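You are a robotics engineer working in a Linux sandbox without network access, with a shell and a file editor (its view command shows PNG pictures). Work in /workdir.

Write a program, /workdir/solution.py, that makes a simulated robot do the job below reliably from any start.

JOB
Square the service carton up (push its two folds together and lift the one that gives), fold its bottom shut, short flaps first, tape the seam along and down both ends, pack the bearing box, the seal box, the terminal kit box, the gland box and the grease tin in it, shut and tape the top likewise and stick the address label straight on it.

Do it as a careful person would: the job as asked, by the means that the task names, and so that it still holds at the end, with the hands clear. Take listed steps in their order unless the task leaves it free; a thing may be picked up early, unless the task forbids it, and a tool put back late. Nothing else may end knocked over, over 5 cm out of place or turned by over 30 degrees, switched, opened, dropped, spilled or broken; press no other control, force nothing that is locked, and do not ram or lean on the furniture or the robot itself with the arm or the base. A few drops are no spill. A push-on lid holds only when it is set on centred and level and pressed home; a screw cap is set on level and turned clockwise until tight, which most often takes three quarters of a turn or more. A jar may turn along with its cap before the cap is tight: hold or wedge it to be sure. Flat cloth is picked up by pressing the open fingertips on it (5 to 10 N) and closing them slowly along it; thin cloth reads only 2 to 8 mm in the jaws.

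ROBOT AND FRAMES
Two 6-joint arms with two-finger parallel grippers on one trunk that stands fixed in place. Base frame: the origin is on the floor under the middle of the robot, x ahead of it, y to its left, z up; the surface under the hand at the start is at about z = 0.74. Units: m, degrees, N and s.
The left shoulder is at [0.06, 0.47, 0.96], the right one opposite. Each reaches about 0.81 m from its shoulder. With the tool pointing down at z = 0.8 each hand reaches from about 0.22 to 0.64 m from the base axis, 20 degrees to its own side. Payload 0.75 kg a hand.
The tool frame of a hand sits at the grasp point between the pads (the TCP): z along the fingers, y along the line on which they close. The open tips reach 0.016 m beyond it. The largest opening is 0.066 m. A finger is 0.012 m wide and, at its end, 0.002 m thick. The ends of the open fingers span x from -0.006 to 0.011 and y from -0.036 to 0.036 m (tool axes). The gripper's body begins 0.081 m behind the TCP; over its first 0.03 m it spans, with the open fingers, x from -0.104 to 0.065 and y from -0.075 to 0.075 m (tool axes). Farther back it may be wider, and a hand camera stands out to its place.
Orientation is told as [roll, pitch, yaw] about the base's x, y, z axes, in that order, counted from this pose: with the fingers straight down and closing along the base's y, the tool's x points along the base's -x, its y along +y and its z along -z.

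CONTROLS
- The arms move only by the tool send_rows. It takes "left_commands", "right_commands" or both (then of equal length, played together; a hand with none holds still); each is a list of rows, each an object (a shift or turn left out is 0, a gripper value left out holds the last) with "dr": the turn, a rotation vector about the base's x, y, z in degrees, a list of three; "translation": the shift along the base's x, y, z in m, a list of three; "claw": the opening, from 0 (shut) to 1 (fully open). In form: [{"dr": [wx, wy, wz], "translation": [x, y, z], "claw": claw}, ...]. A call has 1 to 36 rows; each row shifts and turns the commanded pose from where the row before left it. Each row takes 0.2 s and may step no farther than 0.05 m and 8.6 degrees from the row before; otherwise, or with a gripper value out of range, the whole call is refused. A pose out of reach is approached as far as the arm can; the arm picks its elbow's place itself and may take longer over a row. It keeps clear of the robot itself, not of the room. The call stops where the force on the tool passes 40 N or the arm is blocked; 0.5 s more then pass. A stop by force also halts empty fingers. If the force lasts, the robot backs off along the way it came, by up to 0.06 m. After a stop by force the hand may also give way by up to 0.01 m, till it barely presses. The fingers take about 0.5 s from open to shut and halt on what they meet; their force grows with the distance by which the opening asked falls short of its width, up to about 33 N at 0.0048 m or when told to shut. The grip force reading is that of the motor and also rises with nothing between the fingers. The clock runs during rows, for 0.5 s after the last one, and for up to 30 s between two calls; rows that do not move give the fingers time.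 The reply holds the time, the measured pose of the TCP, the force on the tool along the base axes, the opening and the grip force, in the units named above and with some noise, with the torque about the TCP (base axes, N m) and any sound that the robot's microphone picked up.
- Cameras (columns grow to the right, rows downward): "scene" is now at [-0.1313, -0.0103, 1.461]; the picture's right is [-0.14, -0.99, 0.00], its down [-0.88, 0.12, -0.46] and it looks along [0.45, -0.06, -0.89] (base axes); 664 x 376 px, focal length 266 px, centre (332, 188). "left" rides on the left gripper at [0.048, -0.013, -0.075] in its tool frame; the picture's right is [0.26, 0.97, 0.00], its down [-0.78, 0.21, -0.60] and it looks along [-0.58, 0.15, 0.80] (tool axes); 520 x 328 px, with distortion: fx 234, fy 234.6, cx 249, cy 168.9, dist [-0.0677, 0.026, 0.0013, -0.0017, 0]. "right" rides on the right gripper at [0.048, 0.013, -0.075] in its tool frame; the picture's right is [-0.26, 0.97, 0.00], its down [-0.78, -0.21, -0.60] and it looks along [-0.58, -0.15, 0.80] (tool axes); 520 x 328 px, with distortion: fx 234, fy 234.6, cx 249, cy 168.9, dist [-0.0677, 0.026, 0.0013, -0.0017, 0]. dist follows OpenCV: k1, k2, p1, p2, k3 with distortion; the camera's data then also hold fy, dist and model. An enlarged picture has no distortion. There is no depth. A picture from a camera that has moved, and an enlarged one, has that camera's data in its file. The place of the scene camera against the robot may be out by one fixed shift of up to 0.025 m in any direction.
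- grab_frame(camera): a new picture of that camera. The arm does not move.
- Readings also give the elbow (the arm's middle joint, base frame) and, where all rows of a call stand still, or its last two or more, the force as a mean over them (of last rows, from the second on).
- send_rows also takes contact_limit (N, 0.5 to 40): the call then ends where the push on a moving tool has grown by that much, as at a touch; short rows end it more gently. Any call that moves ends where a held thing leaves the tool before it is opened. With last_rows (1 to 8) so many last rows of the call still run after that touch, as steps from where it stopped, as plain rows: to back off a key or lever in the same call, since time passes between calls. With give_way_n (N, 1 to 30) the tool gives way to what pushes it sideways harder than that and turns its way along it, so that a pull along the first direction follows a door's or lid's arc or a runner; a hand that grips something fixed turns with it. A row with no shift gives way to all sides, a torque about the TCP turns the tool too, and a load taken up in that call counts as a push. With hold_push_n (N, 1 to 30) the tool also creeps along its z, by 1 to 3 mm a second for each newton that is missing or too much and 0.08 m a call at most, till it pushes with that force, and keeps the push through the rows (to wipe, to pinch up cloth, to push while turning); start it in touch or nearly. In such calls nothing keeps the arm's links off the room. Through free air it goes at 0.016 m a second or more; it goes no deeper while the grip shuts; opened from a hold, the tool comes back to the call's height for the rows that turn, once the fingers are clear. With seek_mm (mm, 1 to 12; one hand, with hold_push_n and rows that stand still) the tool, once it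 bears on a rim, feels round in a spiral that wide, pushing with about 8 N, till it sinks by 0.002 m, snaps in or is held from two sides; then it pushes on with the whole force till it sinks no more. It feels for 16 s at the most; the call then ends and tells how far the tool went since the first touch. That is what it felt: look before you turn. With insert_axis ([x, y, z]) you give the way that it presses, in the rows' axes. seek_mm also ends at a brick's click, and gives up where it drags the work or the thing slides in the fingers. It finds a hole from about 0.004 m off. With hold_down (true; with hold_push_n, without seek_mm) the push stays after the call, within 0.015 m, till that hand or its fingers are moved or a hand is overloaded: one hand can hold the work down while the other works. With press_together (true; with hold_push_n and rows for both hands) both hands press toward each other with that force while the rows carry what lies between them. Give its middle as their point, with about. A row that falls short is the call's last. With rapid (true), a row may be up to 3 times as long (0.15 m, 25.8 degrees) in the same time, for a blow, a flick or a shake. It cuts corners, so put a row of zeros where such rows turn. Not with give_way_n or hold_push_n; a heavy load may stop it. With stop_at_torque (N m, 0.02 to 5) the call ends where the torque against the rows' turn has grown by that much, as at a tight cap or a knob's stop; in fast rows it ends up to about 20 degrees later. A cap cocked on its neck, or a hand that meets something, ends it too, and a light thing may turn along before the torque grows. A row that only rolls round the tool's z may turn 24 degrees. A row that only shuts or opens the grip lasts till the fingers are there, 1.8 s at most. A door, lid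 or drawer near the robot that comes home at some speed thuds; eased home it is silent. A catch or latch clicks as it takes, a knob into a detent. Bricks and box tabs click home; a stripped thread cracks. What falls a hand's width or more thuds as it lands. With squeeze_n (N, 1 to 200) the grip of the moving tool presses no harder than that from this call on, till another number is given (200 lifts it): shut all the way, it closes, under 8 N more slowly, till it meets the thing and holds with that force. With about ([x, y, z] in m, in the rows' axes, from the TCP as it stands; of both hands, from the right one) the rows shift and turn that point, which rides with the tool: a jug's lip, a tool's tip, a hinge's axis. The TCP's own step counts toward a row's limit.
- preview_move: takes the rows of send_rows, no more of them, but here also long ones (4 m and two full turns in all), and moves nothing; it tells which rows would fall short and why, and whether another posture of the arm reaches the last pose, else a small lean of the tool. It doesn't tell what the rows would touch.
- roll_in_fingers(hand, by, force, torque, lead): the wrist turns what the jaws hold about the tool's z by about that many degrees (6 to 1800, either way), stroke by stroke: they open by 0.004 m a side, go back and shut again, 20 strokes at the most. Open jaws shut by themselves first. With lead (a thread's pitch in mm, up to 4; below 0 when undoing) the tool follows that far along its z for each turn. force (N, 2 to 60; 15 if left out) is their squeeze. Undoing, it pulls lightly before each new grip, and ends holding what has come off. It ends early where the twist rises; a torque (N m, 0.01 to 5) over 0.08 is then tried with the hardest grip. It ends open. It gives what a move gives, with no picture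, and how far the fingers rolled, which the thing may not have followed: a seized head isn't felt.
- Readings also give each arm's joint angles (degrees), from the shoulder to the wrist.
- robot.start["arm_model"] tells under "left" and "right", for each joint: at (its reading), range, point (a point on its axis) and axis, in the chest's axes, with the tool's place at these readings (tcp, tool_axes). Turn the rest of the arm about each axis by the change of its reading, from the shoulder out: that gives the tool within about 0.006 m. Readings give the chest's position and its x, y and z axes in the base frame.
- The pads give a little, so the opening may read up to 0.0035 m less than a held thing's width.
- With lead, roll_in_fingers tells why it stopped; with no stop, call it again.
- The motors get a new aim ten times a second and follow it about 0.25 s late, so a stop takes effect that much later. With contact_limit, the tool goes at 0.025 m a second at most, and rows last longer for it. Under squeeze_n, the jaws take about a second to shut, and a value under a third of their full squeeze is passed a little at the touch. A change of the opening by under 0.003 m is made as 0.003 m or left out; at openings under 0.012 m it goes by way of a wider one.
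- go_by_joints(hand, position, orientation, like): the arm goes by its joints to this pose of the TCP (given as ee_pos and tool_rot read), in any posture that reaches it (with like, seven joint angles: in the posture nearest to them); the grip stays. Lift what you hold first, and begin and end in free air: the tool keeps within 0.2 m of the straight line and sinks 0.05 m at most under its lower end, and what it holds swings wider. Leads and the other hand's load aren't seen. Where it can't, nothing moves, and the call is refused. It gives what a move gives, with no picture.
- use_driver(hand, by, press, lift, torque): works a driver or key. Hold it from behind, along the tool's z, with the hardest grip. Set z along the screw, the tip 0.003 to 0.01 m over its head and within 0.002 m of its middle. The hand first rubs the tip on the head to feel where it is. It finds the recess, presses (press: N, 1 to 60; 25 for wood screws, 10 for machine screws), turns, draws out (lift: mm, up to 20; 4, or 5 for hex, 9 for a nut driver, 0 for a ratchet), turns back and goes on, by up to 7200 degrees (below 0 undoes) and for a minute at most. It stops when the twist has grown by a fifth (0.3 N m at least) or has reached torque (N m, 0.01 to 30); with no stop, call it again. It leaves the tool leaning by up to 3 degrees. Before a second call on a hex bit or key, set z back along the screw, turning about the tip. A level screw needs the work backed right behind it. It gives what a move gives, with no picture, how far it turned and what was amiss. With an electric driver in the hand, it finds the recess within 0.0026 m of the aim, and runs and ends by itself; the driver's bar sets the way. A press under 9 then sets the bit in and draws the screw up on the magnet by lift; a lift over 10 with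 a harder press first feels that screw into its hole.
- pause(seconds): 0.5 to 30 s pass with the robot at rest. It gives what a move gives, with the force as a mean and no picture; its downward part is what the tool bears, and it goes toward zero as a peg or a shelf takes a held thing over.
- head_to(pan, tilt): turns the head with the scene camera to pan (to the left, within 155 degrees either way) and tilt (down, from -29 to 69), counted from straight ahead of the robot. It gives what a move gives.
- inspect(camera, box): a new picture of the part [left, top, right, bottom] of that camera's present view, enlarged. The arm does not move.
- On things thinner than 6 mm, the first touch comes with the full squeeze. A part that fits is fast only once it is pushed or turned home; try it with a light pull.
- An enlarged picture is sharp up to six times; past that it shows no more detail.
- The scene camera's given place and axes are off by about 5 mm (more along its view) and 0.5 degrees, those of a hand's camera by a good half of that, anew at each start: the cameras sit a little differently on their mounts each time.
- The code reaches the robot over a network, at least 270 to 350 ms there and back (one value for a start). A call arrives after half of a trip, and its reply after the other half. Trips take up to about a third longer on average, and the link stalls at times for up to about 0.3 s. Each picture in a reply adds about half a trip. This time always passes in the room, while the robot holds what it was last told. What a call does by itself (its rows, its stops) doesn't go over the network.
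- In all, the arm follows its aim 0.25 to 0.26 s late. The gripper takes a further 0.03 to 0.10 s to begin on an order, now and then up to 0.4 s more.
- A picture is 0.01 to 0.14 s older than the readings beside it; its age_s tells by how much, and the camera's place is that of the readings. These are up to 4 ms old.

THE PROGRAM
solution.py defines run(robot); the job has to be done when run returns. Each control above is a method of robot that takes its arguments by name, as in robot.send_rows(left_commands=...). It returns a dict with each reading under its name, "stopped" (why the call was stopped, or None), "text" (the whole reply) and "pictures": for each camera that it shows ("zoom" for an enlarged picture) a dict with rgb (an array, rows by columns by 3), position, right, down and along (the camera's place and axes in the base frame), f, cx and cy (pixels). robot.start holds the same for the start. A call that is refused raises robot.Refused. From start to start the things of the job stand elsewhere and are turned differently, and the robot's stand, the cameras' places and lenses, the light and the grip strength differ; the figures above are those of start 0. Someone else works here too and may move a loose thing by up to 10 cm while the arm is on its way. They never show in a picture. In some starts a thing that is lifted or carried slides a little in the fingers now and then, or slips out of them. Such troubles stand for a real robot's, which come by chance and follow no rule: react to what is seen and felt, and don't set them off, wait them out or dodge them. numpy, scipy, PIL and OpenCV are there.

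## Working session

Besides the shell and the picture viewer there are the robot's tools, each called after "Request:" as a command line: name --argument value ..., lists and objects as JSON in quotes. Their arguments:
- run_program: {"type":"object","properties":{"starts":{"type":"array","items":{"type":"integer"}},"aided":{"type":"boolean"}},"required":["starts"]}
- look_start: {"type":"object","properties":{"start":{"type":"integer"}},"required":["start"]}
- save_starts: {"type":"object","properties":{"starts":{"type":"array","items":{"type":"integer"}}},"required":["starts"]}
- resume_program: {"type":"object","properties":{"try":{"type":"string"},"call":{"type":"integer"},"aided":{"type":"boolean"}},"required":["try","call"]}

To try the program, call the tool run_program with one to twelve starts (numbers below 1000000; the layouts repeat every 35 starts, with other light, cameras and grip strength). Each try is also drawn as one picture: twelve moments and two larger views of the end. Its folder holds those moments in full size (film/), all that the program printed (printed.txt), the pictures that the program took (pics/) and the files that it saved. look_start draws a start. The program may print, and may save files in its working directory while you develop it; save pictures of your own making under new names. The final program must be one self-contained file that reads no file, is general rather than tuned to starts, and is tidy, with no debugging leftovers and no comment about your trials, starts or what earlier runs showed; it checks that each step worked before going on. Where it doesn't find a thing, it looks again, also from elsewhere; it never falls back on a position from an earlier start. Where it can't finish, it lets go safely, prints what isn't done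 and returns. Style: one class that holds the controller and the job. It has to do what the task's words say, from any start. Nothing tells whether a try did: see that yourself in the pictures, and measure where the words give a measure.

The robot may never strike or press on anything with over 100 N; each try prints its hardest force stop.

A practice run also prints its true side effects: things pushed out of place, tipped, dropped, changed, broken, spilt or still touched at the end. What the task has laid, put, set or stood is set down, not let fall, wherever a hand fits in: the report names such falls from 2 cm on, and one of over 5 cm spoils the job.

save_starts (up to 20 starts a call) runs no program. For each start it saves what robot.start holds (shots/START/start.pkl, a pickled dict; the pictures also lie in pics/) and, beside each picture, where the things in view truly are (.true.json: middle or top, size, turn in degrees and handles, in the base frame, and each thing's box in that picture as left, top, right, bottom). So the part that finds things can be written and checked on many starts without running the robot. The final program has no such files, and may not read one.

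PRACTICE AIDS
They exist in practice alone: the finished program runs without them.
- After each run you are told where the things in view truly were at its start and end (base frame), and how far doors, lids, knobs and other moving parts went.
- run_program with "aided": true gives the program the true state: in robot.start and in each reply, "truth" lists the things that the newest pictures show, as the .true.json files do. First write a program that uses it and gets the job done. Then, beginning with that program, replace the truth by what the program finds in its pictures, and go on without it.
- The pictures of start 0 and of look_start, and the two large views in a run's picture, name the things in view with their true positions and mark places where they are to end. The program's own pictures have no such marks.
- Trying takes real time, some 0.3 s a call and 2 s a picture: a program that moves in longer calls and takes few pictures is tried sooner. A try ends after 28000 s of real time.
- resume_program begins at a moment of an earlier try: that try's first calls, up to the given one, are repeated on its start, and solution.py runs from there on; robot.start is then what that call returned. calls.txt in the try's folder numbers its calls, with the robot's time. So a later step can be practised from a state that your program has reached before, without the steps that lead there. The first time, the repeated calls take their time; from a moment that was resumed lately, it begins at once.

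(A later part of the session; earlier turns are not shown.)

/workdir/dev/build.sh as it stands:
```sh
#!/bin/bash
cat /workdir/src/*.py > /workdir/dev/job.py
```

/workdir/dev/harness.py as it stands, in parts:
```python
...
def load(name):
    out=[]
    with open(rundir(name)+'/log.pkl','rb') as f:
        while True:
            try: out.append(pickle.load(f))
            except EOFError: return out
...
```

View /workdir/runs/118_start25/film.png

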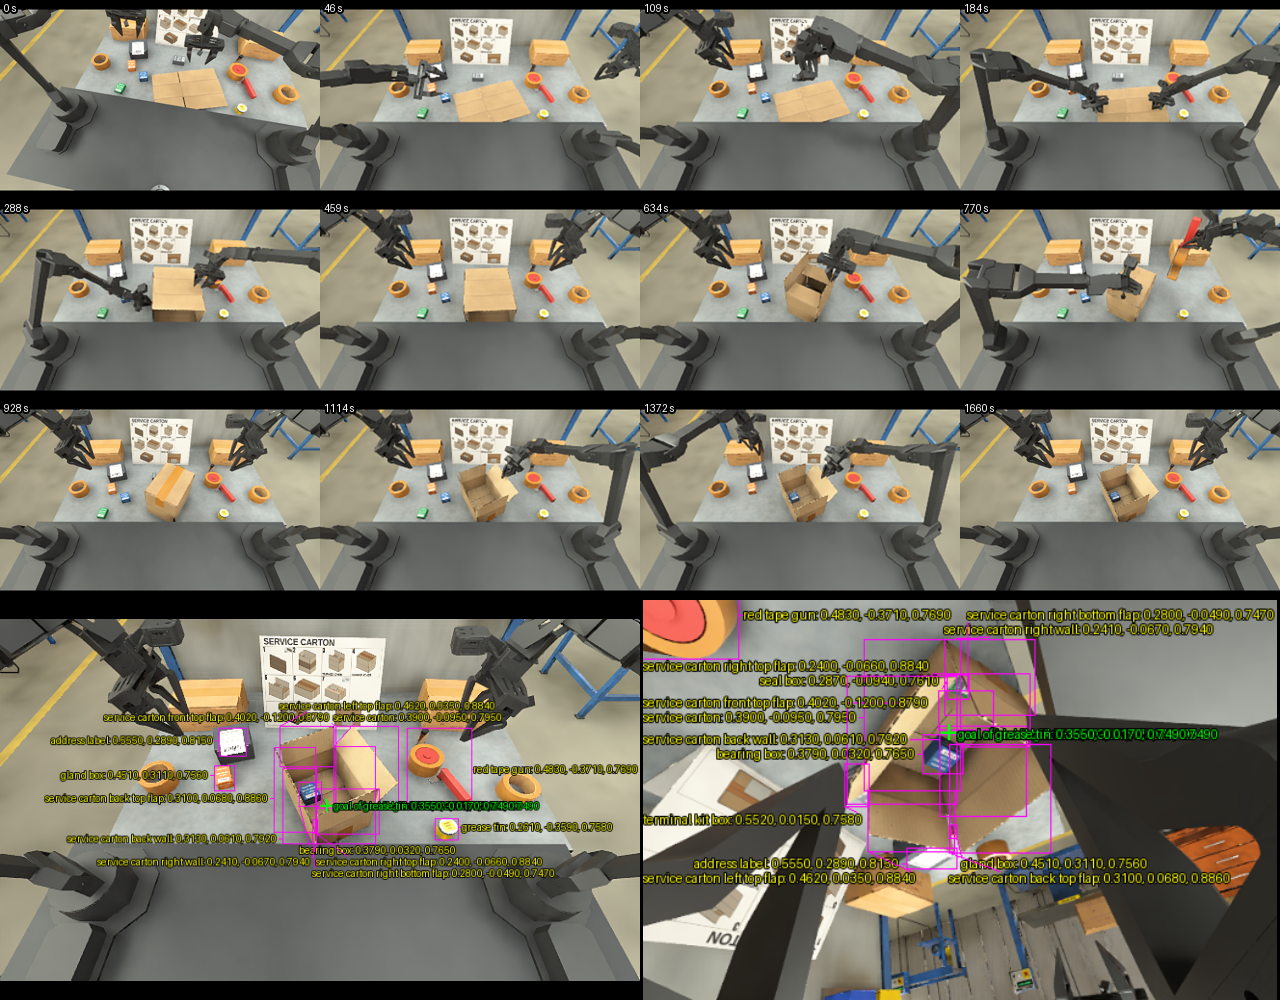

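```bash
cd /workdir; ls runs/118_start25; ls runs/118_start25/pics | wc -l; ls runs/118_start25/pics | grep png | tr '\n' ' ' | cut -c1-3000; grep -n -i "force" runs/118_start25/calls.txt | head; cat dev/mont.py; cat dev/replay.py; cat dev/go.py
```

```text
calls.txt
film
film.png
pics
printed.txt
solution.py
322
000_left.png 000_right.png 000_scene.png 005_scene.png 006_zoom.png 009_left.png 013_left.png 015_left.png 021_left.png 023_left.png 026_left.png 029_left.png 033_left.png 036_left.png 040_right.png 043_right.png 045_right.png 050_right.png 052_right.png 055_right.png 057_right.png 060_right.png 062_right.png 067_zoom.png 071_zoom.png 072_scene.png 073_zoom.png 090_zoom.png 091_left.png 092_right.png 094_zoom.png 097_zoom.png 098_scene.png 099_zoom.png 101_left.png 102_right.png 166_zoom.png 167_left.png 168_right.png 170_zoom.png 173_left.png 175_left.png 177_left.png 180_left.png 192_zoom.png 193_left.png 194_right.png 196_zoom.png 199_left.png 201_left.png 203_left.png 206_left.png 218_zoom.png 219_left.png 220_right.png 222_zoom.png 224_left.png 227_left.png 229_left.png 231_left.png 233_zoom.png 234_scene.png 235_zoom.png 251_zoom.png 252_left.png 253_right.png 285_zoom.png 286_left.png 287_right.png 301_zoom.png 302_left.png 303_right.png 328_zoom.png 329_left.png 330_right.png 341_right.png 343_right.png 345_right.png 347_scene.png 348_zoom.png 351_scene.png 352_zoom.png 355_right.png 367_right.png 370_right.png 380_right.png 396_right.png 409_right.png 414_right.png 432_right.png 448_scene.png 449_zoom.png 451_zoom.png 452_left.png 453_right.png 454_zoom.png 456_right.png 479_zoom.png 480_left.png 481_right.png 497_zoom.png 498_left.png 499_right.png 501_zoom.png 503_zoom.png 504_scene.png 505_zoom.png 529_zoom.png 531_zoom.png 532_left.png 535_left.png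 543_left.png 545_left.png 568_left.png 573_zoom.png 576_left.png 599_zoom.png 601_zoom.png 602_left.png 605_left.png 615_left.png 618_left.png 642_left.png 647_zoom.png 649_left.png 652_left.png 654_left.png 656_left.png 667_zoom.png 668_left.png 669_right.png 671_zoom.png 672_left.png 673_right.png 686_zoom.png 689_left.png 691_left.png 693_left.png 695_left.png 706_zoom.png 707_left.png 708_right.png 710_zoom.png 711_left.png 712_right.png 727_zoom.png 730_left.png 732_left.png 734_left.png 736_left.png 747_zoom.png 748_left.png 749_right.png 751_zoom.png 752_left.png 753_right.png 764_zoom.png 766_left.png 769_left.png 771_left.png 773_left.png 
"mont.py cols files...: montage -> dev/v.png"
import sys,cv2,numpy as np
c=int(sys.argv[1]); ims=[]
for f in sys.argv[2:]:
    im=cv2.imread(f); h=300; im=cv2.resize(im,(1500//c,int(im.shape[0]*1500/c/im.shape[1]))); cv2.putText(im,f.replace('runs/','')[:34],(4,16),0,.5,(0,255,255),2); ims.append(im)
H=max(i.shape[0] for i in ims); ims=[np.pad(i,((0,H-i.shape[0]),(0,0),(0,0))) for i in ims]
while len(ims)%c: ims.append(ims[0]*0)
cv2.imwrite('/workdir/dev/v.png',np.vstack([np.hstack(ims[i:i+c]) for i in range(0,len(ims),c)]))
"replay.py try first last [extra.py]: replays steps of a try offline with the code that it ran, and prints the log"
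import sys,os; sys.path.insert(0,'/workdir/dev'); import harness
d=harness.rundir(sys.argv[1]); src=open(d+'/solution.py').read().split('\ndef run(robot)')[0]+(open(sys.argv[4]).read() if len(sys.argv)>4 else '')
g={'__name__':'x'}; exec(compile(src,'solution','exec'),g); g['Dev'].out=sys.stdout; g['Dev'].folder='/workdir/dev/fits'
try: g['drive'](None,os.path.basename(d),int(sys.argv[2]),10**9,int(sys.argv[3]),quiet=1)
except harness.Mismatch as m: print(m.args)
"""go.py [try first_step [max_call]] [-l last_step] [-x extra.py]: writes solution.py; with a try, finds the call to resume from."""
import sys,os,subprocess
sys.path.insert(0,'/workdir/dev'); import harness
a=sys.argv[1:]; opt=lambda k,d:(a.pop(a.index(k)+1),a.remove(k))[0] if k in a else d
last=int(opt('-l',99)); extra=opt('-x',None); show=opt('-s',None)
subprocess.run('/workdir/dev/build.sh'); src=open('/workdir/dev/job.py').read()+open('/workdir/dev/wrap.py').read()+(open(extra).read() if extra else '')
rep=None; first=upto=0
if a:
    rep=os.path.basename(harness.rundir(a[0])); first=int(a[1]); g={'__name__':'x'}; exec(compile(src,'solution','exec'),g)
    if show: g['Dev'].out=sys.stdout; g['Dev'].folder='/workdir/dev/fits'; os.makedirs('/workdir/dev/fits',exist_ok=True)
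    try: g['drive'](None,rep,first,int(a[2]) if len(a)>2 else 10**9,last,quiet=int(show or 0)); upto=g['drive'].R.n
    except harness.Mismatch as m: upto=m.args[0]; print(m.args)
    except AttributeError as e:
        if 'NoneType' not in str(e): raise
        upto=int(a[2])
    print('resume',rep,upto)
else: compile(src,'solution','exec')
if not show: open('/workdir/solution.py','w').write(src+f"\n\ndef run(robot):\n    Dev.out=open('dbg.txt','w'); drive(robot,{rep!r},{first},{upto},{last})\n")
```

```bash
cd /workdir && P=runs/118_start25/pics; python3 dev/mont.py 3 $P/067_zoom.png $P/170_zoom.png $P/173_left.png $P/175_left.png $P/177_left.png $P/227_left.png $P/647_zoom.png $P/652_left.png $P/654_left.png; grep -n -i "stop" runs/118_start25/calls.txt | head -5; sed -n 1,3p runs/118_start25/calls.txt; cat dev/harness.py | head -70
```

```text
1 1.8 s go_by_joints
2 4.2 s go_by_joints
3 5.7 s head_to
"""Development only: records every call, and replays the first calls of an earlier try."""
import pickle, os, sys, numpy as np, cv2, json
class Mismatch(BaseException): pass
def pack(r):
    if not isinstance(r,dict): return r
    r=dict(r); P={}
    for c,p in r.get('pictures',{}).items():
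        p=dict(p); p['rgb']=cv2.imencode('.png',np.ascontiguousarray(p['rgb']),[cv2.IMWRITE_PNG_COMPRESSION,1])[1].tobytes(); P[c]=p
    r['pictures']=P; return r
def unpack(r):
    if not isinstance(r,dict): return r
    r=dict(r); P={}
    for c,p in r.get('pictures',{}).items():
        p=dict(p); p['rgb']=cv2.imdecode(np.frombuffer(p['rgb'],'u1'),1); P[c]=p
    r['pictures']=P; return r
def rundir(name):
    name=str(name)
    if os.path.isdir(name): return name
    import glob
    g=glob.glob('/workdir/runs/%s*'%(name.zfill(3)+'_' if name.isdigit() else name)); return sorted(g)[0]
def load(name):
    out=[]
    with open(rundir(name)+'/log.pkl','rb') as f:
        while True:
            try: out.append(pickle.load(f))
            except EOFError: return out
def same(a,b):
    if isinstance(a,dict): return isinstance(b,dict) and a.keys()==b.keys() and all(same(a[k],b[k]) for k in a)
    if isinstance(a,(list,tuple,np.ndarray)): return isinstance(b,(list,tuple,np.ndarray)) and len(a)==len(b) and all(same(x,y) for x,y in zip(a,b))
    if isinstance(a,(float,np.floating)): return abs(a-b)<2e-5
    return a==b
class OffRefused(Exception): pass
class Rec:
    def __init__(s,robot,replay=None,upto=0,strict=True):
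        s._r=robot; s.n=0; s._log=load(replay) if replay else None; s._upto=upto if replay else 0; s._strict=strict
        s.Refused=robot.Refused if robot else OffRefused
        s._f=open('log.pkl','wb') if robot else None
        first=s._log[0] if replay else ('start',{},pack(robot.start))
        s.start=unpack(first[2]); s._w(first)
    def _w(s,e):
        if s._f: pickle.dump(e,s._f); s._f.flush()
    def __getattr__(s,name):
        def call(**kw):
            s.n+=1
            if s.n<=s._upto:
                if s.n>=len(s._log): raise Mismatch(s.n-1,'end of log')
                e=s._log[s.n]
                if e[0]!=name or (s._strict and not same(e[1],kw)): raise Mismatch(s.n-1,name,e[0])
                s._w(e)
                if isinstance(e[2],str): raise s.Refused(e[2])
                return unpack(e[2])
            try: r=getattr(s._r,name)(**kw)
            except s._r.Refused as x:
                s._w((name,kw,str(x))); raise
            s._w((name,kw,pack(r))); return r
        return call
```

View /workdir/dev/v.png

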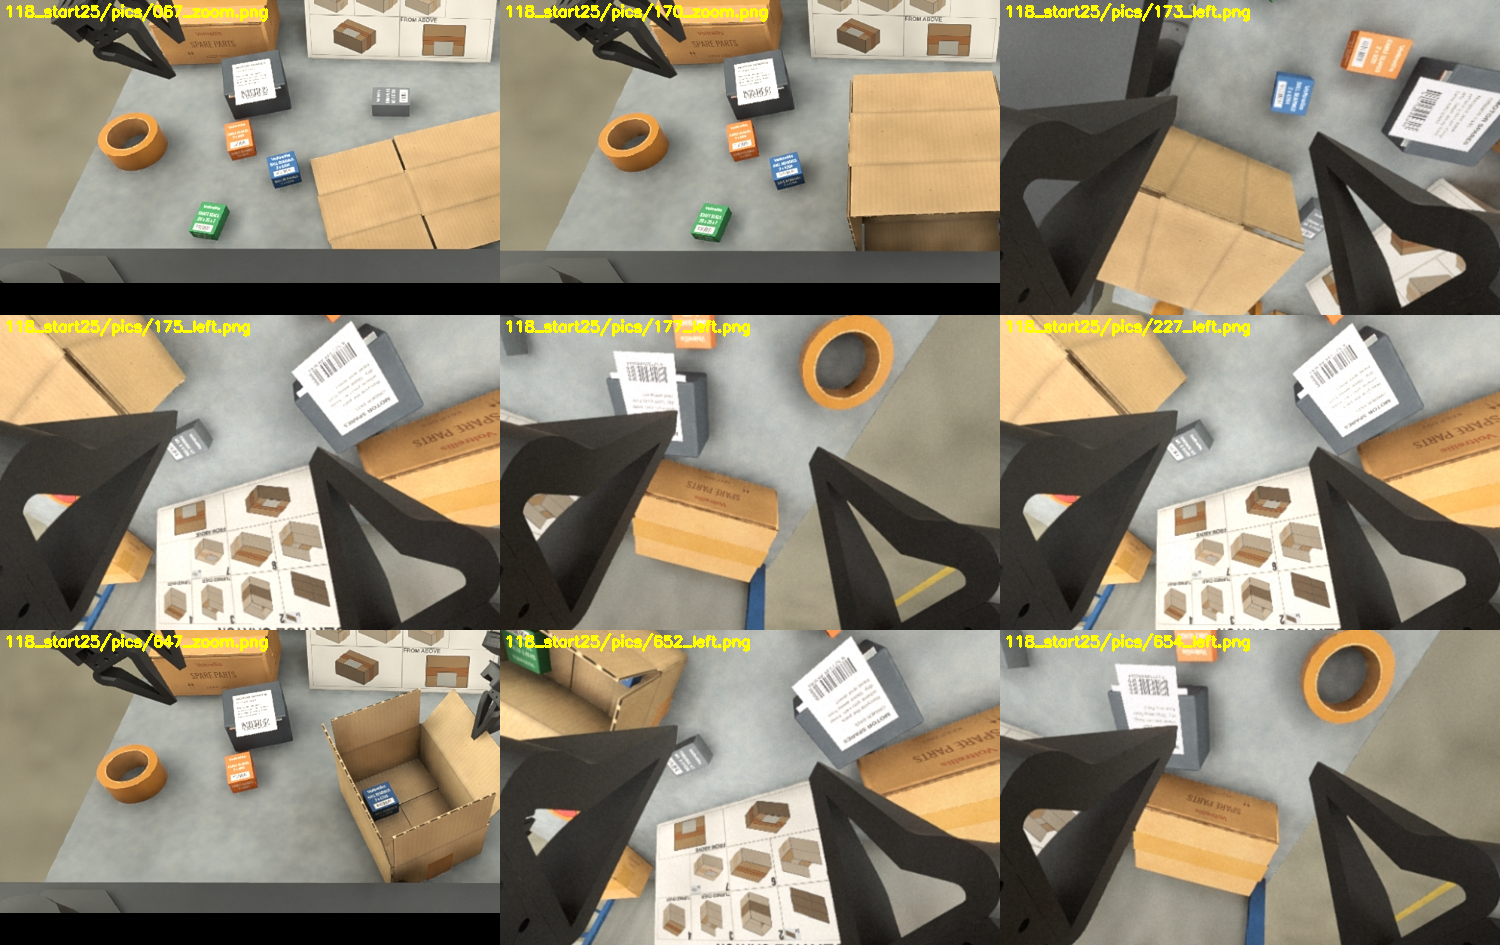

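```bash
cd /workdir && ls shots | tr '\n' ' '; ls shots/3; ls shots/3/pics 2>/dev/null; python3 - <<'E'
import json,glob,numpy as np
f=glob.glob('shots/3/**/*scene*.true.json',recursive=True)+glob.glob('pics/*3*true.json'); print(f[:3])
d=json.load(open(f[0])); print(str(d)[:900])
E
cat dev/dry.py | head -80
```

```text
0 1 10 11 12 13 14 15 16 17 18 19 2 20 21 22 23 24 3 4 5 6 7 8 9 pics
start.pkl
000_left.json
000_left.png
000_left.true.json
000_right.json
000_right.png
000_right.true.json
000_scene.json
000_scene.png
000_scene.true.json
['shots/3/pics/000_scene.true.json']
{'time_s': 0.0, 'things': [{'name': 'service carton', 'centre': [0.383, -0.044, 0.742], 'size': [0.24, 0.101, 0.004], 'yaw': -78.0, 'tilt': 0, 'foot_top_z': [0.74, 0.743]}, {'name': 'bearing box', 'centre': [0.301, 0.198, 0.757], 'size': [0.052, 0.052, 0.034], 'yaw': -79.0, 'tilt': 0, 'foot_top_z': [0.74, 0.774], 'box': [274, 228, 296, 253]}, {'name': 'service carton inside', 'top': [0.34, -0.054, 0.828], 'size': [0.228, 0.158], 'yaw': -78.0}, {'name': 'seal box', 'centre': [0.471, 0.362, 0.752], 'size': [0.045, 0.06, 0.024], 'yaw': 91.0, 'tilt': 0, 'foot_top_z': [0.74, 0.764], 'box': [237, 177, 258, 197]}, {'name': 'terminal kit box', 'centre': [0.399, 0.159, 0.758], 'size': [0.05, 0.078, 0.036], 'yaw': 70.0, 'tilt': 0, 'foot_top_z': [0.74, 0.776], 'box': [292, 197, 322, 230]}, {'name': 'gland box', 'centre': [0.325, 0.336, 0.756], 'size': [0.048, 0.07, 0.032], 'yaw': -97.0, 'tilt': 0, 
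"""dry.py [-s n_synthetic] [-c] [starts]: kinematic dry run of all steps; reach, joint margins and (with -c) clearances."""
import sys,glob,json,subprocess,pickle,traceback; sys.path.insert(0,'/workdir/dev'); subprocess.run('/workdir/dev/build.sh')
from job import *
import job,synth
np.set_printoptions(precision=3,suppress=True,linewidth=250)
job.fit_print=lambda *a:(np.zeros(6),1); job.project=lambda v,p:p; job.sample=lambda im,p:np.ones(p.shape)*(1,1,-1 if len(p)==7 else 1)
GUNPTS=np.concatenate(GUN.outline+[drum(0,0,.012,(.003,.055))]); HP={k:hand_points(k*.066/5) for k in range(6)}
def poster(pts,place):
    l=(pts-spot(place))@rz(place[2]); b=np.abs(l[:,:2])-(.21,.0965); return np.maximum(np.linalg.norm(np.maximum(b,0),axis=1)+np.minimum(b.max(1),0),(l[:,2]-.135-1.43*l[:,1])/1.745).min()
class Dry(Packer):
    def __init__(s,L,n=0):
        class R: start={h+k:v for h in HANDS for k,v in(('_ee_pos',[.3,.3*SIDE[h],1.05]),('_tool_rot',[0,0,0]))}
        Packer.__init__(s,R); s.L=dict(L); s.n=n; s.stat={}; s.near={}; s.step=''; s.jaws=dict.fromkeys(HANDS,1); s.said=[]; s.item=None; s.check=True
    def log(s,*a,**k):
        if a[0]=='aside': s.said.append(f'{s.step}: aside {a[1]} {a[2][:2]}->{a[3][:2]}')
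        if a[0]=="leans" and min(a[1].values())<60: s.said.append(f"leans {a[1]}")
        if a[0]=='drag out': s.said.append(f'{s.step}: drag out {a[1]} {a[2]} by {a[3][:2]} {vec(a[4])} {a[5]:.3f} {a[6]:.3f}'); s.item=[i for i in GOODS[LEFT]+[TIN] if i.name==a[1]][0]; s.dragged=a[1],a[2]+a[3]
        if a[0]=='drag': s.said.append(f'drag {a[1]} by {a[2]-a[1]}')
        if a[0]=='plan': s.plan='line %.3f slide %.2f '%a[1:3]+' '.join(f'{k[:7]}:{v*1e3:.0f}' for k,v in a[3].items())
        if a[0]=='label grasp' and a[1]<.003 or a[0].startswith('TROUBLE'): s.said.append(str(a))
    def note(s,*a,**k):
        if a and a[0] is not None and isinstance(a[0],str):
            if a[0]=='dragged': s.L[s.dragged[0]]=s.dragged[1]
            if a[0]=='gun slid': s.L['tape gun']=s.L['tape gun']+a[1]; s.said.append(f'gun {a[1][:2]}')
    def none(s,*a,**k): pass
    drawn=roller=seen=measure_gun=measure_held=settle=thing=look=snap=zoom_box=zoom=none
    def roller_push(s,w): s.heard+='rip'; return 7
    def look(s,*a): return {'rgb':0}
    zoom=look
    def find(s,thing): return s.L[thing.name]
    def reach_over(s,hand,thing,wp): p=s.L[thing.name]; s.travel(**{hand:wp(p)}); return p
    def call(s,*a,**k): return {}
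    def pose(s,h): return s.goal[h][:2]
    def opening(s,h): return .004 if not s.item or h==RIGHT and s.jaws[h]==0 and s.item is not TIN else s.item.size[0]
    def lead(s,h,w,way):
        q=s.joints(h,w); m=np.minimum(q-JOINT_LOW,JOINT_HIGH-q); m[4]=min(m[4],abs(q[4])); r=s.stat.setdefault((s.step,h),[0,999,0]); r[0]=max(r[0],stretch(h,w))
        if np.isnan(q).any() or m.min()<0: raise Trouble(f'{h} out of reach {w[0]} {stretch(h,w):.3f} {q.round()}')
        if m.min()<r[1]: r[1:3]=m.min(),(m.argmin()+1)*np.sign(q[m.argmin()]-60)
        return w[:2]
    def side_views(s,hand): s.park(hand); yield None
    def search_print(s,v,item,*a): return s.L[item.name],1
    def search(s,*a): return s.L['nominal']+((.05,.48,0) if a[3][1]>0 else (.01,-.65,0)),1
    def locate(s,shape,guess,*a,**k): return guess,1
    def locate_print(s,v,it,p): s.item=it; return p,1
    def feel(s,*hands,**k):
        if s.step=='square_up': s.shift(-Z*.01,-Z*.01)
        if k.get('most')==.08:
            h=hands[0]; p,R=s.goal[h][:2]; s.shift(**{h:-Z*((p+R@s.middle_in_hand(s.item))[2]-s.item.size[2]/2-BENCH-s.floor)})
    def set_down(s,hand,item,routes,floor=0,slide=0):
        s.floor=floor; Packer.set_down(s,hand,item,routes,floor,slide); p,R=s.goal[hand][:2]; o,A=s.in_hand; s.L[item.name]=vec(*(p+R@o)[:2],bearing((R@A)[:,0]))
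    def send(s,ticks,claws,options):
        for h in ticks[-1]:
            if claws.get(h) is not None: s.jaws[h]=claws[h]
            if s.check and h==RIGHT and 'gun' in s.step:
                for t in ticks: s.near[s.step,h,'bench']=min(s.near.get((s.step,h,'bench'),9),(t[h][0][0]+HP[1]@t[h][0][1].T)[:,2].min()-BENCH-.005)
            if s.check:
                ws=[t[h][0] for t in ticks[::2]+ticks[-1:]]; P=HP[round(s.jaws[h]*5)]; gun=h==RIGHT and s.load[h][0]>1.5
                if gun: P=np.r_[P,s.gun_in_hand[0]+GUNPTS@s.gun_in_hand[1].T]
                pts=np.concatenate([w[0]+P@w[1].T for w in ws]); pts=pts[pts[:,2]<1.02]
                if len(pts):
                    c={k:clearance(pts,[o]) for k,o in synth.obstacles(s.L).items() if k not in s.packed+['poster'] and not(s.item and k==s.item.name and ('pack' in s.step or 'room' in s.step)) and not(k[:3]=='gun' and ('gun' in s.step or s.step[:4]=='tape')) and not(k=='feeder' and 'take_label' in s.step)}
                    c['poster']=poster(pts,s.L['poster'])
                    for k,v in c.items(): s.near[s.step,h,k]=min(s.near.get((s.step,h,k),9),v)
            s.goal[h],s.last_way[h],s.command[h]=ticks[-1][h]
    def find_carton(s,shape,guess,doubt,hands=HANDS): s.park(*hands); s.shape=shape(vec(guess)); return vec(guess)
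    def calibrate(s):
        s.carton,s.edge=s.L['c'],max(.222,s.L['nominal'][0]-.195)
        for h in HANDS: s.goal[h]=s.lookout(h)
    def lag(s,h): return rz(s.carton[2])@X*-.007 if s.step.startswith('square') else ZERO
def one(a):
    n,L,check,first=a; s=Dry(L,n); s.check=check; s.plan=''
    for i,act in enumerate(x for _,*acts in s.steps() for x in acts):
        s.step=act.__name__+'T'*(i>21 and act.__name__ in('fold_long_flaps','hold_flaps','check_tape','take_gun','tape_seam','put_gun_back'))
        if first and i>first: break
        try: act()
        except (Trouble,StopIteration,ValueError) as e: s.said.append(f"FAIL {s.step} {e!r} {[f.name+str(f.lineno) for f in traceback.extract_tb(e.__traceback__)][1:5]}"); break
    return n,s.stat,s.near,s.said,f'site {s.site[:2]} '+s.plan
if __name__=='__main__':
    from multiprocessing import Pool
    a=sys.argv[1:]; opt=lambda k,d:(a.pop(a.index(k)+1),a.remove(k))[0] if k in a else d
```

```bash
cd /workdir && sed -n 80,120p dev/dry.py; cat dev/synth.py; cat dev/wrap.py | head -90
```

```text
    a=sys.argv[1:]; opt=lambda k,d:(a.pop(a.index(k)+1),a.remove(k))[0] if k in a else d
    ns=int(opt('-s',0)); last=int(opt('-l',0)); check='-c' in a; quiet='-q' in a; only=[int(x) for x in a if x.isdigit()]
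    Ls={100+i:synth.synthetic(i) for i in range(ns)} if ns else synth.real(); worst={}; near={}
    for n,stat,nr,said,plan in Pool(4).map(one,[(n,L,check,last) for n,L in Ls.items() if not only or n in only]):
        if not quiet or any('FAIL' in x or 'TROUBLE' in x for x in said): print(n,'' if quiet else plan,'|',' ; '.join(said)[:330])
        for k,r in stat.items(): w=worst.setdefault(k,[(0,),(999,)]); w[0]=max(w[0],(round(r[0],3),n)); w[1]=min(w[1],(round(r[1]),int(r[2]),n))
        for k,v in nr.items():
            if v<.003: near.setdefault(k,[]).append((round(v*1e3),n))
    for k,w in worst.items():
        if w[0][0]>.555 or w[1][0]<7 or k[0][:4]=='tape': print(f'{k[0]:24}{k[1]:6}','stretch %.3f (%d)'%w[0],'margin %d q%d (%d)'%w[1])
    for k,v in near.items(): print('NEAR',*k,len(v),sorted(v)[:5])
"Layouts as name -> place; real ones from layouts.pkl, synthetic ones mixed from them."
import sys,pickle; sys.path.insert(0,'/workdir/dev')
from job import *
ITEMS=GOODS[LEFT]+[TIN]
def obstacles(L):
    o={i.name:(L[i.name],i.size,.0255*(i is TIN)) for i in ITEMS}
    o['feeder']=(moved(L['address label'],y=.026),FEEDER); g=L['tape gun']
    o['gun roll']=(moved(g,-.105,.06),vec(.11,.11,.058),.055); o['gun']=(moved(g,-.142,.02),vec(.31,.05,.055))
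    o["poster"]=(L["poster"],vec(.42,.193,.135)); o['platform']=(ZERO,vec(.36,1.6,.093))
    for k,d in(('roll l',(.05,.48,0)),('roll r',(.01,-.65,0))): o[k]=(L['nominal']+d,vec(.108,.108,.048),.054)
    return o
def real():
    out={}
    for n,T in sorted(pickle.load(open('/workdir/dev/layouts.pkl','rb')).items()):
        P=lambda k:vec(*T[k]['centre'][:2],T[k].get('yaw',0)); r=P('parcel tape roll')*(1,1,0); nom=r-(.05,.48,0) if r[1]>0 else r+(-.01,.65,0)
        L={i.name:P(i.name) for i in ITEMS+[LABEL]}; L.update({'nominal':nom,'c':P('c'),'tape gun':moved(P('red tape gun'),.142,-.051),'poster':P('leaflet') if 'leaflet' in T else nom+(.399,-.105,-90)}); out[n]=L
    return out
def ring(o):
    p,s=o[:2]; pts=drum(0,0,s[0]/2,[0]) if len(o)>2 and o[2] else block(np.linspace(-.5,.5,9)*s[0],np.linspace(-.5,.5,9)*s[1],[0]); return placed([pts],p)[0]
def synthetic(seed):
    r=np.random.default_rng(seed); U=r.uniform; nom=vec(r.choice([.39,.44,.49]),r.choice([-.065,-.015,.035,.085,.135]),0); J=lambda a:vec(U(-.06,.06),U(-.04,.04),U(-a,a))
    R=list(real().values())
    while True:
        L={'nominal':nom,'c':nom+(0,0,-90)+J(15),'tape gun':moved(nom+(.04,-.42,10)+J(25)*(.75,.9,1),.142,-.051),'address label':nom+(.14,.24,-90)+J(30)*(1,2.2,1),'poster':nom+(.36,-.1,-90)+J(17)*(1.1,2.5,1)}
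        for i in ITEMS: L[i.name]=vec(5,5,0)
        o=obstacles(L); o['c']=(moved(L['c'],.085),vec(.413,.274,.012)); names=['c','feeder','gun roll','gun','poster']
        ok=lambda k,others:clearance(ring(o[k]),[o[j] for j in others if j!=k and not(k[:3]==j[:3]=='gun')])>.004
        if L["c"][0]>.505 or not all(ok(k,names+['roll l','roll r']) for k in names): continue
        for i in ITEMS:
            for _ in range(200):
                L[i.name]=nom+(vec(U(-.145,-.01),U(-.39,-.32),0) if i is TIN else vec(U(-.16,.15 if r.random()<.35 else .03),U(.09,.41),U(0,360))); o[i.name]=(L[i.name],i.size,.0255*(i is TIN))
                if ok(i.name,names+['roll l']): break
            names.append(i.name)
        return L


import sys; sys.path.insert(0,'/workdir/dev')
import harness, pickle, os, time, traceback
np.set_printoptions(precision=3,suppress=True,linewidth=250)
def fmt(a):
    if isinstance(a,dict): return ' '.join(f'{k}:{fmt(v)}' for k,v in a.items())
    if isinstance(a,(np.ndarray,list,tuple)): return '['+' '.join(fmt(x) for x in np.ravel(a))+']'
    if isinstance(a,(float,np.floating)): return f'{a*1e3:.0f}m' if 0<abs(a)<1.3 and a!=1 else f'{a:.1f}'.replace('.0','')
    return str(a)
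class Dev(Packer):
    out=None; tries=2; truth={}; pictures=True; folder='.'
    def log(s,*a):
        if Dev.out and s.robot.n>=s.robot._quiet: print(f'[{s.robot.n}]',*map(fmt,a),file=Dev.out,flush=True)
    def call(s,control,**kw):
        r=Packer.call(s,control,**kw)
        for t in r.get('truth') or []: Dev.truth[t['name'].replace('service carton','c').strip()]=t
        if r.get('heard'): s.log('heard',r['heard'])
        if r['stopped'] or 'out of reach' in r['text']: s.log('STOP',r['stopped'],[l for l in r['text'].split('\n') if 'reach' in l or 'clear' in l][:2])
        return r
    def state(s):
        o=[]; T=Dev.truth
        if 'c' in T:
            c=T['c']; up=c['tilt']>45 and 'c inside' in T
            o.append(fmt(vec(*(T['c inside']['top'] if up else c['centre']),(T['c inside'] if up else c)['yaw'],c['tilt'])))
        return ' '.join(o+sorted(''.join(w[0] for w in n.split()[1:3])+f"={t['now']:.0f}" for n,t in T.items() if n.startswith('c ') and 'now' in t and n not in('c back wall','c left wall') and abs(t['now'])>1))
    def note(s,*a,picture=True,at=None,radius=.22):
        if picture and Dev.pictures: s.zoom(spot(s.carton,.1) if at is None else at,radius)
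        s.log(*a,'| lag',*[' '.join('%.0f'%x for x in s.lag(h)*1e3)+';' for h in HANDS],*(['|',s.state()] if picture else []))
    def seen(s,name,match,place):
        t=s.thing(name)
        if match and (match<.83 or t is None or np.linalg.norm(place[:2]-t[:2])>.008): s.log('  seen',name,match,place,t)
    def thing(s,name):
        t=Dev.truth.get(name) or Dev.truth.get('red '+name); return t and vec(*t['centre'],t['yaw'],t['tilt'])
    def drawn(s,name,views,shape,*a):
        s.log(name,*a,'|',s.state() if name=='carton' else s.thing(name))
        if not Dev.out or s.robot.n<s.robot._quiet: return
        ims=[]
        for v in views:
            im=np.nan_to_num(v['rgb'])[:,:,::-1].astype('u1').copy(); px=project(v,np.concatenate(shape))
            for rim in silhouette(px,shape,im.shape[:2])[1]: cv2.polylines(im,[(px[rim]*16).astype('i4')],True,(255,0,255),1,cv2.LINE_AA,4)
            ims.append(cv2.resize(im,(int(im.shape[1]*328/im.shape[0]),328)))
        cv2.imwrite(f"{Dev.folder}/fit_{s.robot.n:04d}_{name.split()[0]}.png",np.hstack(ims))
def drive(robot,replay=None,first=0,upto=0,last=99,quiet=None):
    "first: step to begin with, from the checkpoint of the try 'replay'; calls up to 'upto' are replayed"
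    R=harness.Rec(robot,replay,upto); R._quiet=upto if quiet is None else quiet; s=Dev(R)
    if replay:
        d=harness.rundir(replay); ck=pickle.load(open(d+'/check.pkl','rb')); n,state,Dev.truth=pickle.loads(ck[first]); s.__dict__.update(state); R.n=n
        ck={k:v for k,v in ck.items() if k<=first}
        for e in R._log[1:n+1]: R._w(e)
    else: ck={}
    drive.R=R; drive.s=s; acts=[(g,a) for g,(name,*actions) in enumerate(s.steps()) for a in actions]+[(99,None)]
    s.bend={h:int(s.bend[h]) for h in HANDS}; i=first; tries={}
    while True:
        g,act=acts[i]
        if i not in ck or i==first: ck[i]=pickle.dumps((R.n,{k:v for k,v in s.__dict__.items() if k!='robot'},Dev.truth))
        if robot: pickle.dump(ck,open('check.pkl','wb'))
        if i>last or not act: break
        s.log('STEP',i,act.__name__,'t',s.reading['t'])
        try:
            if tries.get(g) and acts[i-1][0]!=g: s.recover()
            act(); i+=1
        except Trouble as e:
            s.log('TROUBLE',e,[f.lineno for f in traceback.extract_tb(e.__traceback__)][1:5]); print('TROUBLE',i,act.__name__,e)
            if robot: s.snap('scene')
            tries[g]=tries.get(g,0)+1; i=[a[0] for a in acts].index(g)
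            if tries[g]>=Dev.tries: return
    s.log('END t',s.reading['t']); print('END',i)
def rollernote(s,*a,picture=True):
    "roller in carton axes: by the program, by the truth"
    turn=rz(s.carton[2]); p,R=s.pose(RIGHT); o,A=s.gun_in_hand; G=R@A; mine=(p+R@(o+A@ROLLER)-spot(s.carton,s.rim))@turn
    keep=s.reading['right_moment']
    if picture: s.zoom(p+R@(o+A@vec(-.08,.02,.029)),.14)
    s.reading['right_moment']=keep
    t=Dev.truth.get('red tape gun'); g=turn.T@G; out=['mine',mine,'p%.0f'%np.degrees(np.arctan2(-g[2,0],g[0,0]))]
    if picture and t:
        C=vec(t['centre']); d=vec(t['handles'][0])-C; c=Dev.truth.get('c inside') or {'top':s.carton,'yaw':s.carton[2]}; e=d@turn; pitch=np.degrees(np.arctan2(e[2],-e[0]))+10.3
        gy=np.cross(G[:,2],-unit(d)); gy=unit(gy*.984-unit(d)*.178); r=(C-1.51*d-.0767*gy-vec(*c['top'][:2],BENCH+s.rim))@rz(s.carton[2]+wrap(c['yaw']-s.carton[2],180))
        out+=['true',r,'p%.0f'%pitch,vec(*c['top'][:2],c['yaw'])]
    s.log(*a,*out,'lag',s.lag(RIGHT)@turn,'F%.0f'%np.linalg.norm(s.reading['right_ft_force']),'op%.1f'%(s.opening(RIGHT)*1e3))
Dev.roller=rollernote
```

Request:
save_starts --starts '[25,26,27,28,29]'

```text
shots/25: start.pkl, pics/000_scene.true.json, pics/000_right.true.json, pics/000_left.true.json
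shots/26: start.pkl, pics/000_scene.true.json, pics/000_right.true.json, pics/000_left.true.json
shots/27: start.pkl, pics/000_scene.true.json, pics/000_right.true.json, pics/000_left.true.json
shots/28: start.pkl, pics/000_scene.true.json, pics/000_right.true.json, pics/000_left.true.json
shots/29: start.pkl, pics/000_scene.true.json, pics/000_right.true.json, pics/000_left.true.json
```

```bash
cd /workdir && grep -l "layouts.pkl" dev/*.py; python3 - <<'E'
import pickle
L=pickle.load(open('dev/layouts.pkl','rb')); print(sorted(L)); print(L[3].keys()); print(L[3]['c'], L[3]['parcel tape roll'], L[3].get('leaflet'))
E
```

```text
dev/laydb.py
dev/synth.py
dev/t_lay.py
dev/t_lay2.py
[0, 1, 2, 3, 4, 5, 6, 7, 8, 9, 10, 11, 12, 14, 16, 21, 22, 23]
dict_keys(['c', 'bearing box', 'c inside', 'seal box', 'terminal kit box', 'gland box', 'grease tin', 'address label', 'c front bottom flap', 'c left bottom flap', 'c left wall', 'c back bottom flap', 'c back wall', 'c front top flap', 'c left top flap', 'c back top flap', 'parcel tape roll', 'red tape gun', 'label feeder'])
{'name': 'service carton', 'centre': [0.383, -0.044, 0.742], 'size': [0.24, 0.101, 0.004], 'yaw': -78.0, 'tilt': 0, 'foot_top_z': [0.74, 0.743]} {'name': 'parcel tape roll', 'centre': [0.44, 0.465, 0.764], 'size': [0.108, 0.108, 0.048], 'yaw': -90.0, 'tilt': 0, 'foot_top_z': [0.74, 0.788]} None
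```

```bash
cd /workdir && cat dev/laydb.py; python3 - <<'E'
import json,glob,numpy as np
for n in range(30):
    T={}
    for f in glob.glob(f'shots/{n}/pics/*.true.json'):
        for t in json.load(open(f))['things']: T[t['name']]=t
    c=T.get('service carton') or T.get('service carton inside'); 
    if c is None: print(n,'no carton'); continue
    p=np.array(c.get('centre',c.get('top'))[:2]); a=np.radians(c['yaw']); u=np.array([np.cos(a),np.sin(a)]); w=np.array([-u[1],u[0]])
    if 'centre' not in c: p=p+w*.044
    o=[]
    for k in ('bearing box','seal box','terminal kit box','gland box','grease tin'):
        if k in T:
            q=np.array(T[k]['centre'][:2]); d=q-p
            if d@w>.12 or (k!='grease tin' and d@u>-.15): o.append(f'{k[:4]} {q} u{d@u:.2f} w{d@w:.2f}')
        else: o.append(k[:4]+'?')
    print(n,p.round(3),c['yaw'],o)
E
```

```text
"Collects the true layouts (after calibration) from all tries' checkpoints into dev/layouts.pkl"
import glob,pickle,os,re,sys
f='/workdir/dev/layouts.pkl'; db=pickle.load(open(f,'rb')) if os.path.exists(f) else {}
for d in sorted(glob.glob('/workdir/runs/*/check.pkl')):
    t,n=map(int,re.search(r'(\d+)_start(\d+)',d).groups()); n%=35
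    if n in db or t<86: continue
    try: ck=pickle.load(open(d,'rb')); T=pickle.loads(ck[1])[2]
    except Exception as e: continue
    if 'red tape gun' in T and 'c' in T: db[n]=T
pickle.dump(db,open(f,'wb')); print(sorted(db))
0 [0.383 0.018] -87.0 ['term [0.528 0.229] u-0.20 w0.16']
1 [ 0.436 -0.015] -88.0 []
2 [0.465 0.095] -104.0 []
3 [ 0.383 -0.044] -78.0 ['seal [0.471 0.362] u-0.38 w0.17']
4 [0.403 0.017] -98.0 ['bear [0.237 0.078] u-0.04 w-0.17']
5 [ 0.438 -0.051] -90.0 ['glan [0.598 0.343] u-0.39 w0.16']
6 [ 0.417 -0.001] -99.0 ['term [0.615 0.081] u-0.11 w0.18']
7 [ 0.382 -0.019] -77.0 ['term [0.567 0.087] u-0.06 w0.20']
8 [0.36 0.01] -90.0 ['glan [0.493 0.373] u-0.36 w0.13']
9 [0.416 0.115] -93.0 []
10 [ 0.45  -0.098] -104.0 []
11 [ 0.34  -0.015] -90.0 []
12 [0.446 0.031] -102.0 []
13 [ 0.406 -0.011] -78.0 []
14 [ 0.49  -0.065] -90.0 []
15 [0.42  0.103] -98.0 []
16 [ 0.49  -0.065] -90.0 []
17 [0.333 0.044] -93.0 []
18 [0.387 0.022] -74.0 ['glan [0.425 0.375] u-0.33 w0.13']
19 [ 0.489 -0.015] -90.0 []
20 [ 0.355 -0.041] -84.0 []
21 [0.44  0.035] -90.0 []
22 [0.468 0.151] -101.0 ['bear [0.329 0.31 ] u-0.13 w-0.17']
23 [0.39  0.035] -90.0 []
24 [0.44  0.035] -90.0 []
25 [0.316 0.019] -73.0 ['term [0.552 0.015] u0.07 w0.22', 'glan [0.451 0.311] u-0.24 w0.21']
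26 [ 0.334 -0.091] -60.0 ['bear [0.373 0.126] u-0.17 w0.14', 'term [0.285 0.29 ] u-0.35 w0.15', 'glan [0.531 0.249] u-0.20 w0.34']
27 [0.39  0.085] -90.0 ['term [0.585 0.187] u-0.10 w0.19']
28 [0.404 0.071] -99.0 []
29 [0.44  0.085] -90.0 ['glan [0.627 0.186] u-0.10 w0.19']
```

```bash
cd /workdir && python3 dev/laydb.py && python3 - <<'E'
import json,glob,pickle
db=pickle.load(open('dev/layouts.pkl','rb'))
for n in range(30):
    if n in db: continue
    T={}
    for f in glob.glob(f'shots/{n}/pics/*.true.json'):
        for t in json.load(open(f))['things']: T[t['name'].replace('service carton','c').strip()]=t
    miss=[k for k in ('c','parcel tape roll','red tape gun','bearing box','seal box','terminal kit box','gland box','grease tin','address label') if k not in T]
    print(n,miss,T.get('parcel tape roll',{}).get('centre'))
    if not miss: db[n]=T
pickle.dump(db,open('dev/layouts.pkl','wb')); print(sorted(db))
E
sed -i 's/    def opening(s,h): return .004 if not s.item/    def opening(s,h): return .02 if "gun" in s.step and s.jaws[h]==0 else .004 if not s.item/' dev/dry.py
time python3 dev/dry.py -c 25 2>&1 | cut -c1-400
```

```text
[0, 1, 2, 3, 4, 5, 6, 7, 8, 9, 10, 11, 12, 14, 15, 16, 17, 18, 19, 20, 21, 22, 23, 24]
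13 ['red tape gun'] [0.49, 0.465, 0.764]
25 ['c', 'parcel tape roll', 'red tape gun'] None
26 ['c', 'parcel tape roll'] None
27 ['red tape gun'] [0.44, 0.565, 0.764]
28 ['parcel tape roll', 'red tape gun'] None
29 ['parcel tape roll', 'red tape gun'] None
[0, 1, 2, 3, 4, 5, 6, 7, 8, 9, 10, 11, 12, 14, 15, 16, 17, 18, 19, 20, 21, 22, 23, 24]
real	0m0.967s
user	0m0.977s
sys	0m0.133s
```

```bash
cd /workdir && python3 - <<'E'
import json,glob,pickle
db=pickle.load(open('dev/layouts.pkl','rb'))
extra={25:dict(c=(.316,.019,-73),roll=(.44,.565),gun=(.483,-.371,21)),26:dict(c=(.334,-.091,-60),roll=(.44,.415),gun=(.44,-.474,-13)),27:dict(gun=(.412,-.34,15)),
 28:dict(roll=(.49,.565),gun=(.45,-.365,19)),29:dict(roll=(.49,.565),gun=(.472,-.339,15))}
for n,e in extra.items():
    T={}
    for f in glob.glob(f'shots/{n}/pics/*.true.json'):
        for t in json.load(open(f))['things']: T[t['name'].replace('service carton','c').strip()]=t
    if 'c' in e: T['c']=dict(centre=e['c'][:2],yaw=e['c'][2])
    if 'roll' in e: T['parcel tape roll']=dict(centre=e['roll'])
    T['red tape gun']=dict(centre=e['gun'][:2],yaw=e['gun'][2]); db[n]=T
pickle.dump(db,open('dev/layouts.pkl','wb'))
E
time python3 dev/dry.py -c 25 2>&1 | cut -c1-400; grep -n "def side_views" -B1 -A32 src/20_eyes.py; grep -n "def make_room" -A26 src/30_erect.py; grep -n "def put_aside" -A62 src/50_pack.py
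```

```text
25 site [ 0.35 -0.04] line 0.000 slide 0.06 platfor:16 bearing:12 | drag [  0.316   0.019 -73.   ] by [  0.016   0.    -17.   ] ; pack_terminals: aside terminal kit box [0.552 0.015]->[0.337 0.26 ]
tape_seam               right  stretch 0.527 (25) margin 34 q-2 (25)
tape_seam               left   stretch 0.546 (25) margin 28 q-5 (25)
tape_seamT              right  stretch 0.504 (25) margin 21 q-5 (25)
tape_seamT              left   stretch 0.526 (25) margin 14 q-5 (25)
103-
104:    def side_views(self, hand):
105-        """Pictures of a hand's side of the bench: first from the head, then from the hand."""
106-        self.park(hand)
107-        yield self.zoom(vec(.46, .3 * SIDE[hand], BENCH), .3)
108-        for x, y in ((.33, .15), (.58, .12), (.58, .42), (.33, .45)):
109-            target = vec(x, y * SIDE[hand], BENCH)
110-            self.travel(**{hand: facing(hand, vec(x / 2 + .14, (y / 2 + .2) * SIDE[hand], 1.1), target)}, rest=3)
111-            yield self.look(hand)
112-        self.park(hand)
113-
114-    def survey(self, hand, wanted):
115-        """Notes where the things still on a hand's side are, and looks on until the wanted items are among them."""
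116-        items = [item for item in GOODS[hand] + [LABEL] * (hand == LEFT) if item.name not in self.packed]
117-        around, best, found = vec(.47, .3 * SIDE[hand], 0), {item.name: (None, 0) for item in items}, {}
118-        for count, view in enumerate(self.side_views(hand)):
119-            for item in (item for item in items if item.name not in found):
120-                place, match = best[item.name] = max(best[item.name], self.search_print(view, item, around, (.28, .34)),
121-                                                     key=lambda fit: fit[1])
122-                if match > .78 - .025 * count:
123-                    found[item.name] = place
124-                    self.obstacles[item.name] = ((moved(place, y=.015), FEEDER) if item is LABEL else
125-                                                 (place, item.size, item.size[0] / 2 * (item is TIN)))
126-                self.seen(item.name, match, place)  #dev
127-            if count == 0:
128-                self.survey_tools(hand, view)
129-            if all(item.name in found or item.name in self.packed for item in wanted):
130-                return self.places.update(found)
131-        raise Trouble(' and '.join(f'the {item.name}' for item in wanted if item.name not in found) + ' cannot be seen')
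132-
133-    def survey_tools(self, hand, view):
134-        place, match = self.search(view, SPARE_ROLL.patch, SPARE_ROLL.likeness, vec(.47, .57 * SIDE[hand] - .05), (.2, .2), [0])
135-        if match > .4:
136-            self.obstacles[f'{hand} {SPARE_ROLL.name}'] = place, vec(.108, .108, .048), .054
186:    def make_room(self):
187-        """Chooses where the work is to be done, and moves aside the goods that lie in its way."""
188-        for _ in range(8):
189-            self.survey(LEFT, GOODS[LEFT] + [LABEL])
190-            self.survey(RIGHT, GOODS[RIGHT])
191-            self.site = min(block([max(self.edge + .075, SITE[0])], (-.05, -.04, -.03, -.02), SITE[2:]),
192-                            key=lambda site: self.crowding(spot(site)[None], SWEEP + .004) + abs(site[1] - SITE[1]))
193-            spaces = [(spot(self.site)[None], SWEEP), (placed([FOOTPRINT], self.taping_place())[0], .012)]
194-            if self.lies_flat():
195-                if (place := self.place_for_squaring()) is not self.carton:
196-                    self.log('drag', self.carton, place)  #dev
197-                    self.drag_flat(place)
198-                    continue
199-                _, self.push_line, self.slide, space = self.plan_squaring()
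200-                self.log('plan', self.push_line, self.slide, {k: c for k, o in self.obstacles.items() if (c := clearance(space, [o])) < .02})  #dev
201-                spaces.append((space, .004))
202-            goods = [(hand, item) for hand in HANDS for item in GOODS[hand]
203-                     if any(clearance(points, [self.obstacles[item.name]]) < margin for points, margin in spaces)]
204-            self.log('site', self.site, [item.name for _, item in goods])  #dev
205-            if not goods:
206-                return
207-            self.put_aside(*goods[0])
208-        raise Trouble('there is no room for the carton')
209-
210-    def square_up(self):
211-        """Pushes the two folds together, lifts the right one and takes it well past square, as the card springs back."""
212-        def beside_folds(height):
263:    def put_aside(self, hand, item):
264-        """Moves an item to a place where it is out of the way and easy to take."""
265-        room, grasp = self.best_grasp(hand, item, self.places[item.name], (20, 10, 0, 30, 40, 50), True)
266-        if room < -.004:
267-            return self.drag_out(hand, item)
268-        reserved = [(self.site, vec(2, 2, 1) * SWEEP, SWEEP)]
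269-        if self.lies_flat():
270-            reserved.append((moved(self.carton, .085, self.push_line), vec(.52, .02, .1)))
271-        if hand == RIGHT:
272-            reserved.append((moved(self.packing_place(), y=-.05), vec(.28, .25, .1)))
273-        if GUN.name in self.obstacles:
274-            reserved.append((moved(self.obstacles[GUN.name][0], -.045, -.09), vec(.2, .2, .1)))
275-        wanted = vec(.42, .28, 0) if hand == LEFT else vec(self.edge + .07, -.33, 0)
276-        places = self.free_places(wanted, drum(0, 0, np.hypot(*item.size[:2]) / 2, [0]), .04, self.in_the_way(item) + reserved,
277-                                  np.arange(self.edge + .055, .53, .02), np.arange(.12, .6, .02) * SIDE[hand])
278-        for least, place, turn in product((.009, .004), places[:120], (-90, -120, -60, -150)):
279-            place[2] = bearing(spot(place) - shoulder(hand)) + turn
280-            room_there, release = self.best_grasp(hand, item, place, [grasp.lean])
281-            if release and room_there > min(room, .01) - .005 and self.packing_grasp(hand, item, place)[0] > least:
282-                break
283-        else:
284-            raise Trouble(f'there is no place for the {item.name}')
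285-        self.log('aside', item.name, self.places[item.name], place, grasp, release)  #dev
286-        surveyed = self.places[item.name]
287-        grasp = self.pick_up(hand, item, grasp)
288-        place[:2] += np.clip((self.places[item.name] - surveyed)[:2], -.015, .015)     # its neighbours were seen as far off
289-        rotation = self.grasp_pose(item, place, release._replace(skew=grasp.skew, roll=grasp.roll / 2))[1]
290-        over = at(spot(place, item.size[2] + .025), rotation, offset=self.in_hand[0])
291-        self.travel(**{hand: self.above(hand, over)})
292-        self.set_down(hand, item, [[over]])
293-        self.move(**{hand: [shifted(self.goal[hand], Z * .04), self.above(hand, over)]})
294-
295-    def fetch(self, hand, item):
296-        """Picks an item up with the fingers leaning as they have to in the carton, after moving it if that takes more room."""
297-        for attempt in range(7):
298-            self.survey(hand, [item])
299-            room, grasp = self.packing_grasp(hand, item, self.places[item.name])
300-            self.log('room', room, grasp)  #dev
301-            try:
302-                if room < .003 * (attempt == 0) or attempt == 3:
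303-                    self.put_aside(hand, item)
304-                    continue
305-                self.find_standing(0, (AJAR, 0), 8, [LEFT] if hand == LEFT else HANDS)
306-                self.pick_up(hand, item, grasp)
307-                return self.measure_held(hand, item)
308-            except Trouble as trouble:
309-                self.log('TROUBLE in fetch', trouble)  #dev
310-                print(f'Trying to pick up the {item.name}: {trouble}.')
311-                self.withdraw(hand)
312-        raise Trouble(f'the {item.name} cannot be picked up')
313-
314-    def in_carton(self, point, heading, lean, force=ZERO, offset=TIP):
315-        """A waypoint inside. Toward the far end the hand tilts, to keep clear of the wall."""
316-        return self.on_carton(point, spin(Y * min(0, .042 - point[0]) * 700) @ aim(heading, lean), force, offset)
317-
318-    def pack(self, hand, item, u, w, heading=-90, slide=0.):
319-        """Puts an item level on the carton's floor, with the fingers set so that the hand fits in, and gives the way out."""
320-        def over(height, inward=0., more_lean=0., along=-slide):
321-            return self.in_carton(vec(u + along, w - np.sign(w) * inward, FLOOR + item.size[2] / 2 + height),
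322-                                  heading, level + more_lean, offset=self.middle_in_hand(item))
323-
324-        level = item.lean
325-        if hand == LEFT:
real	0m6.453s
user	0m6.445s
sys	0m0.164s
```

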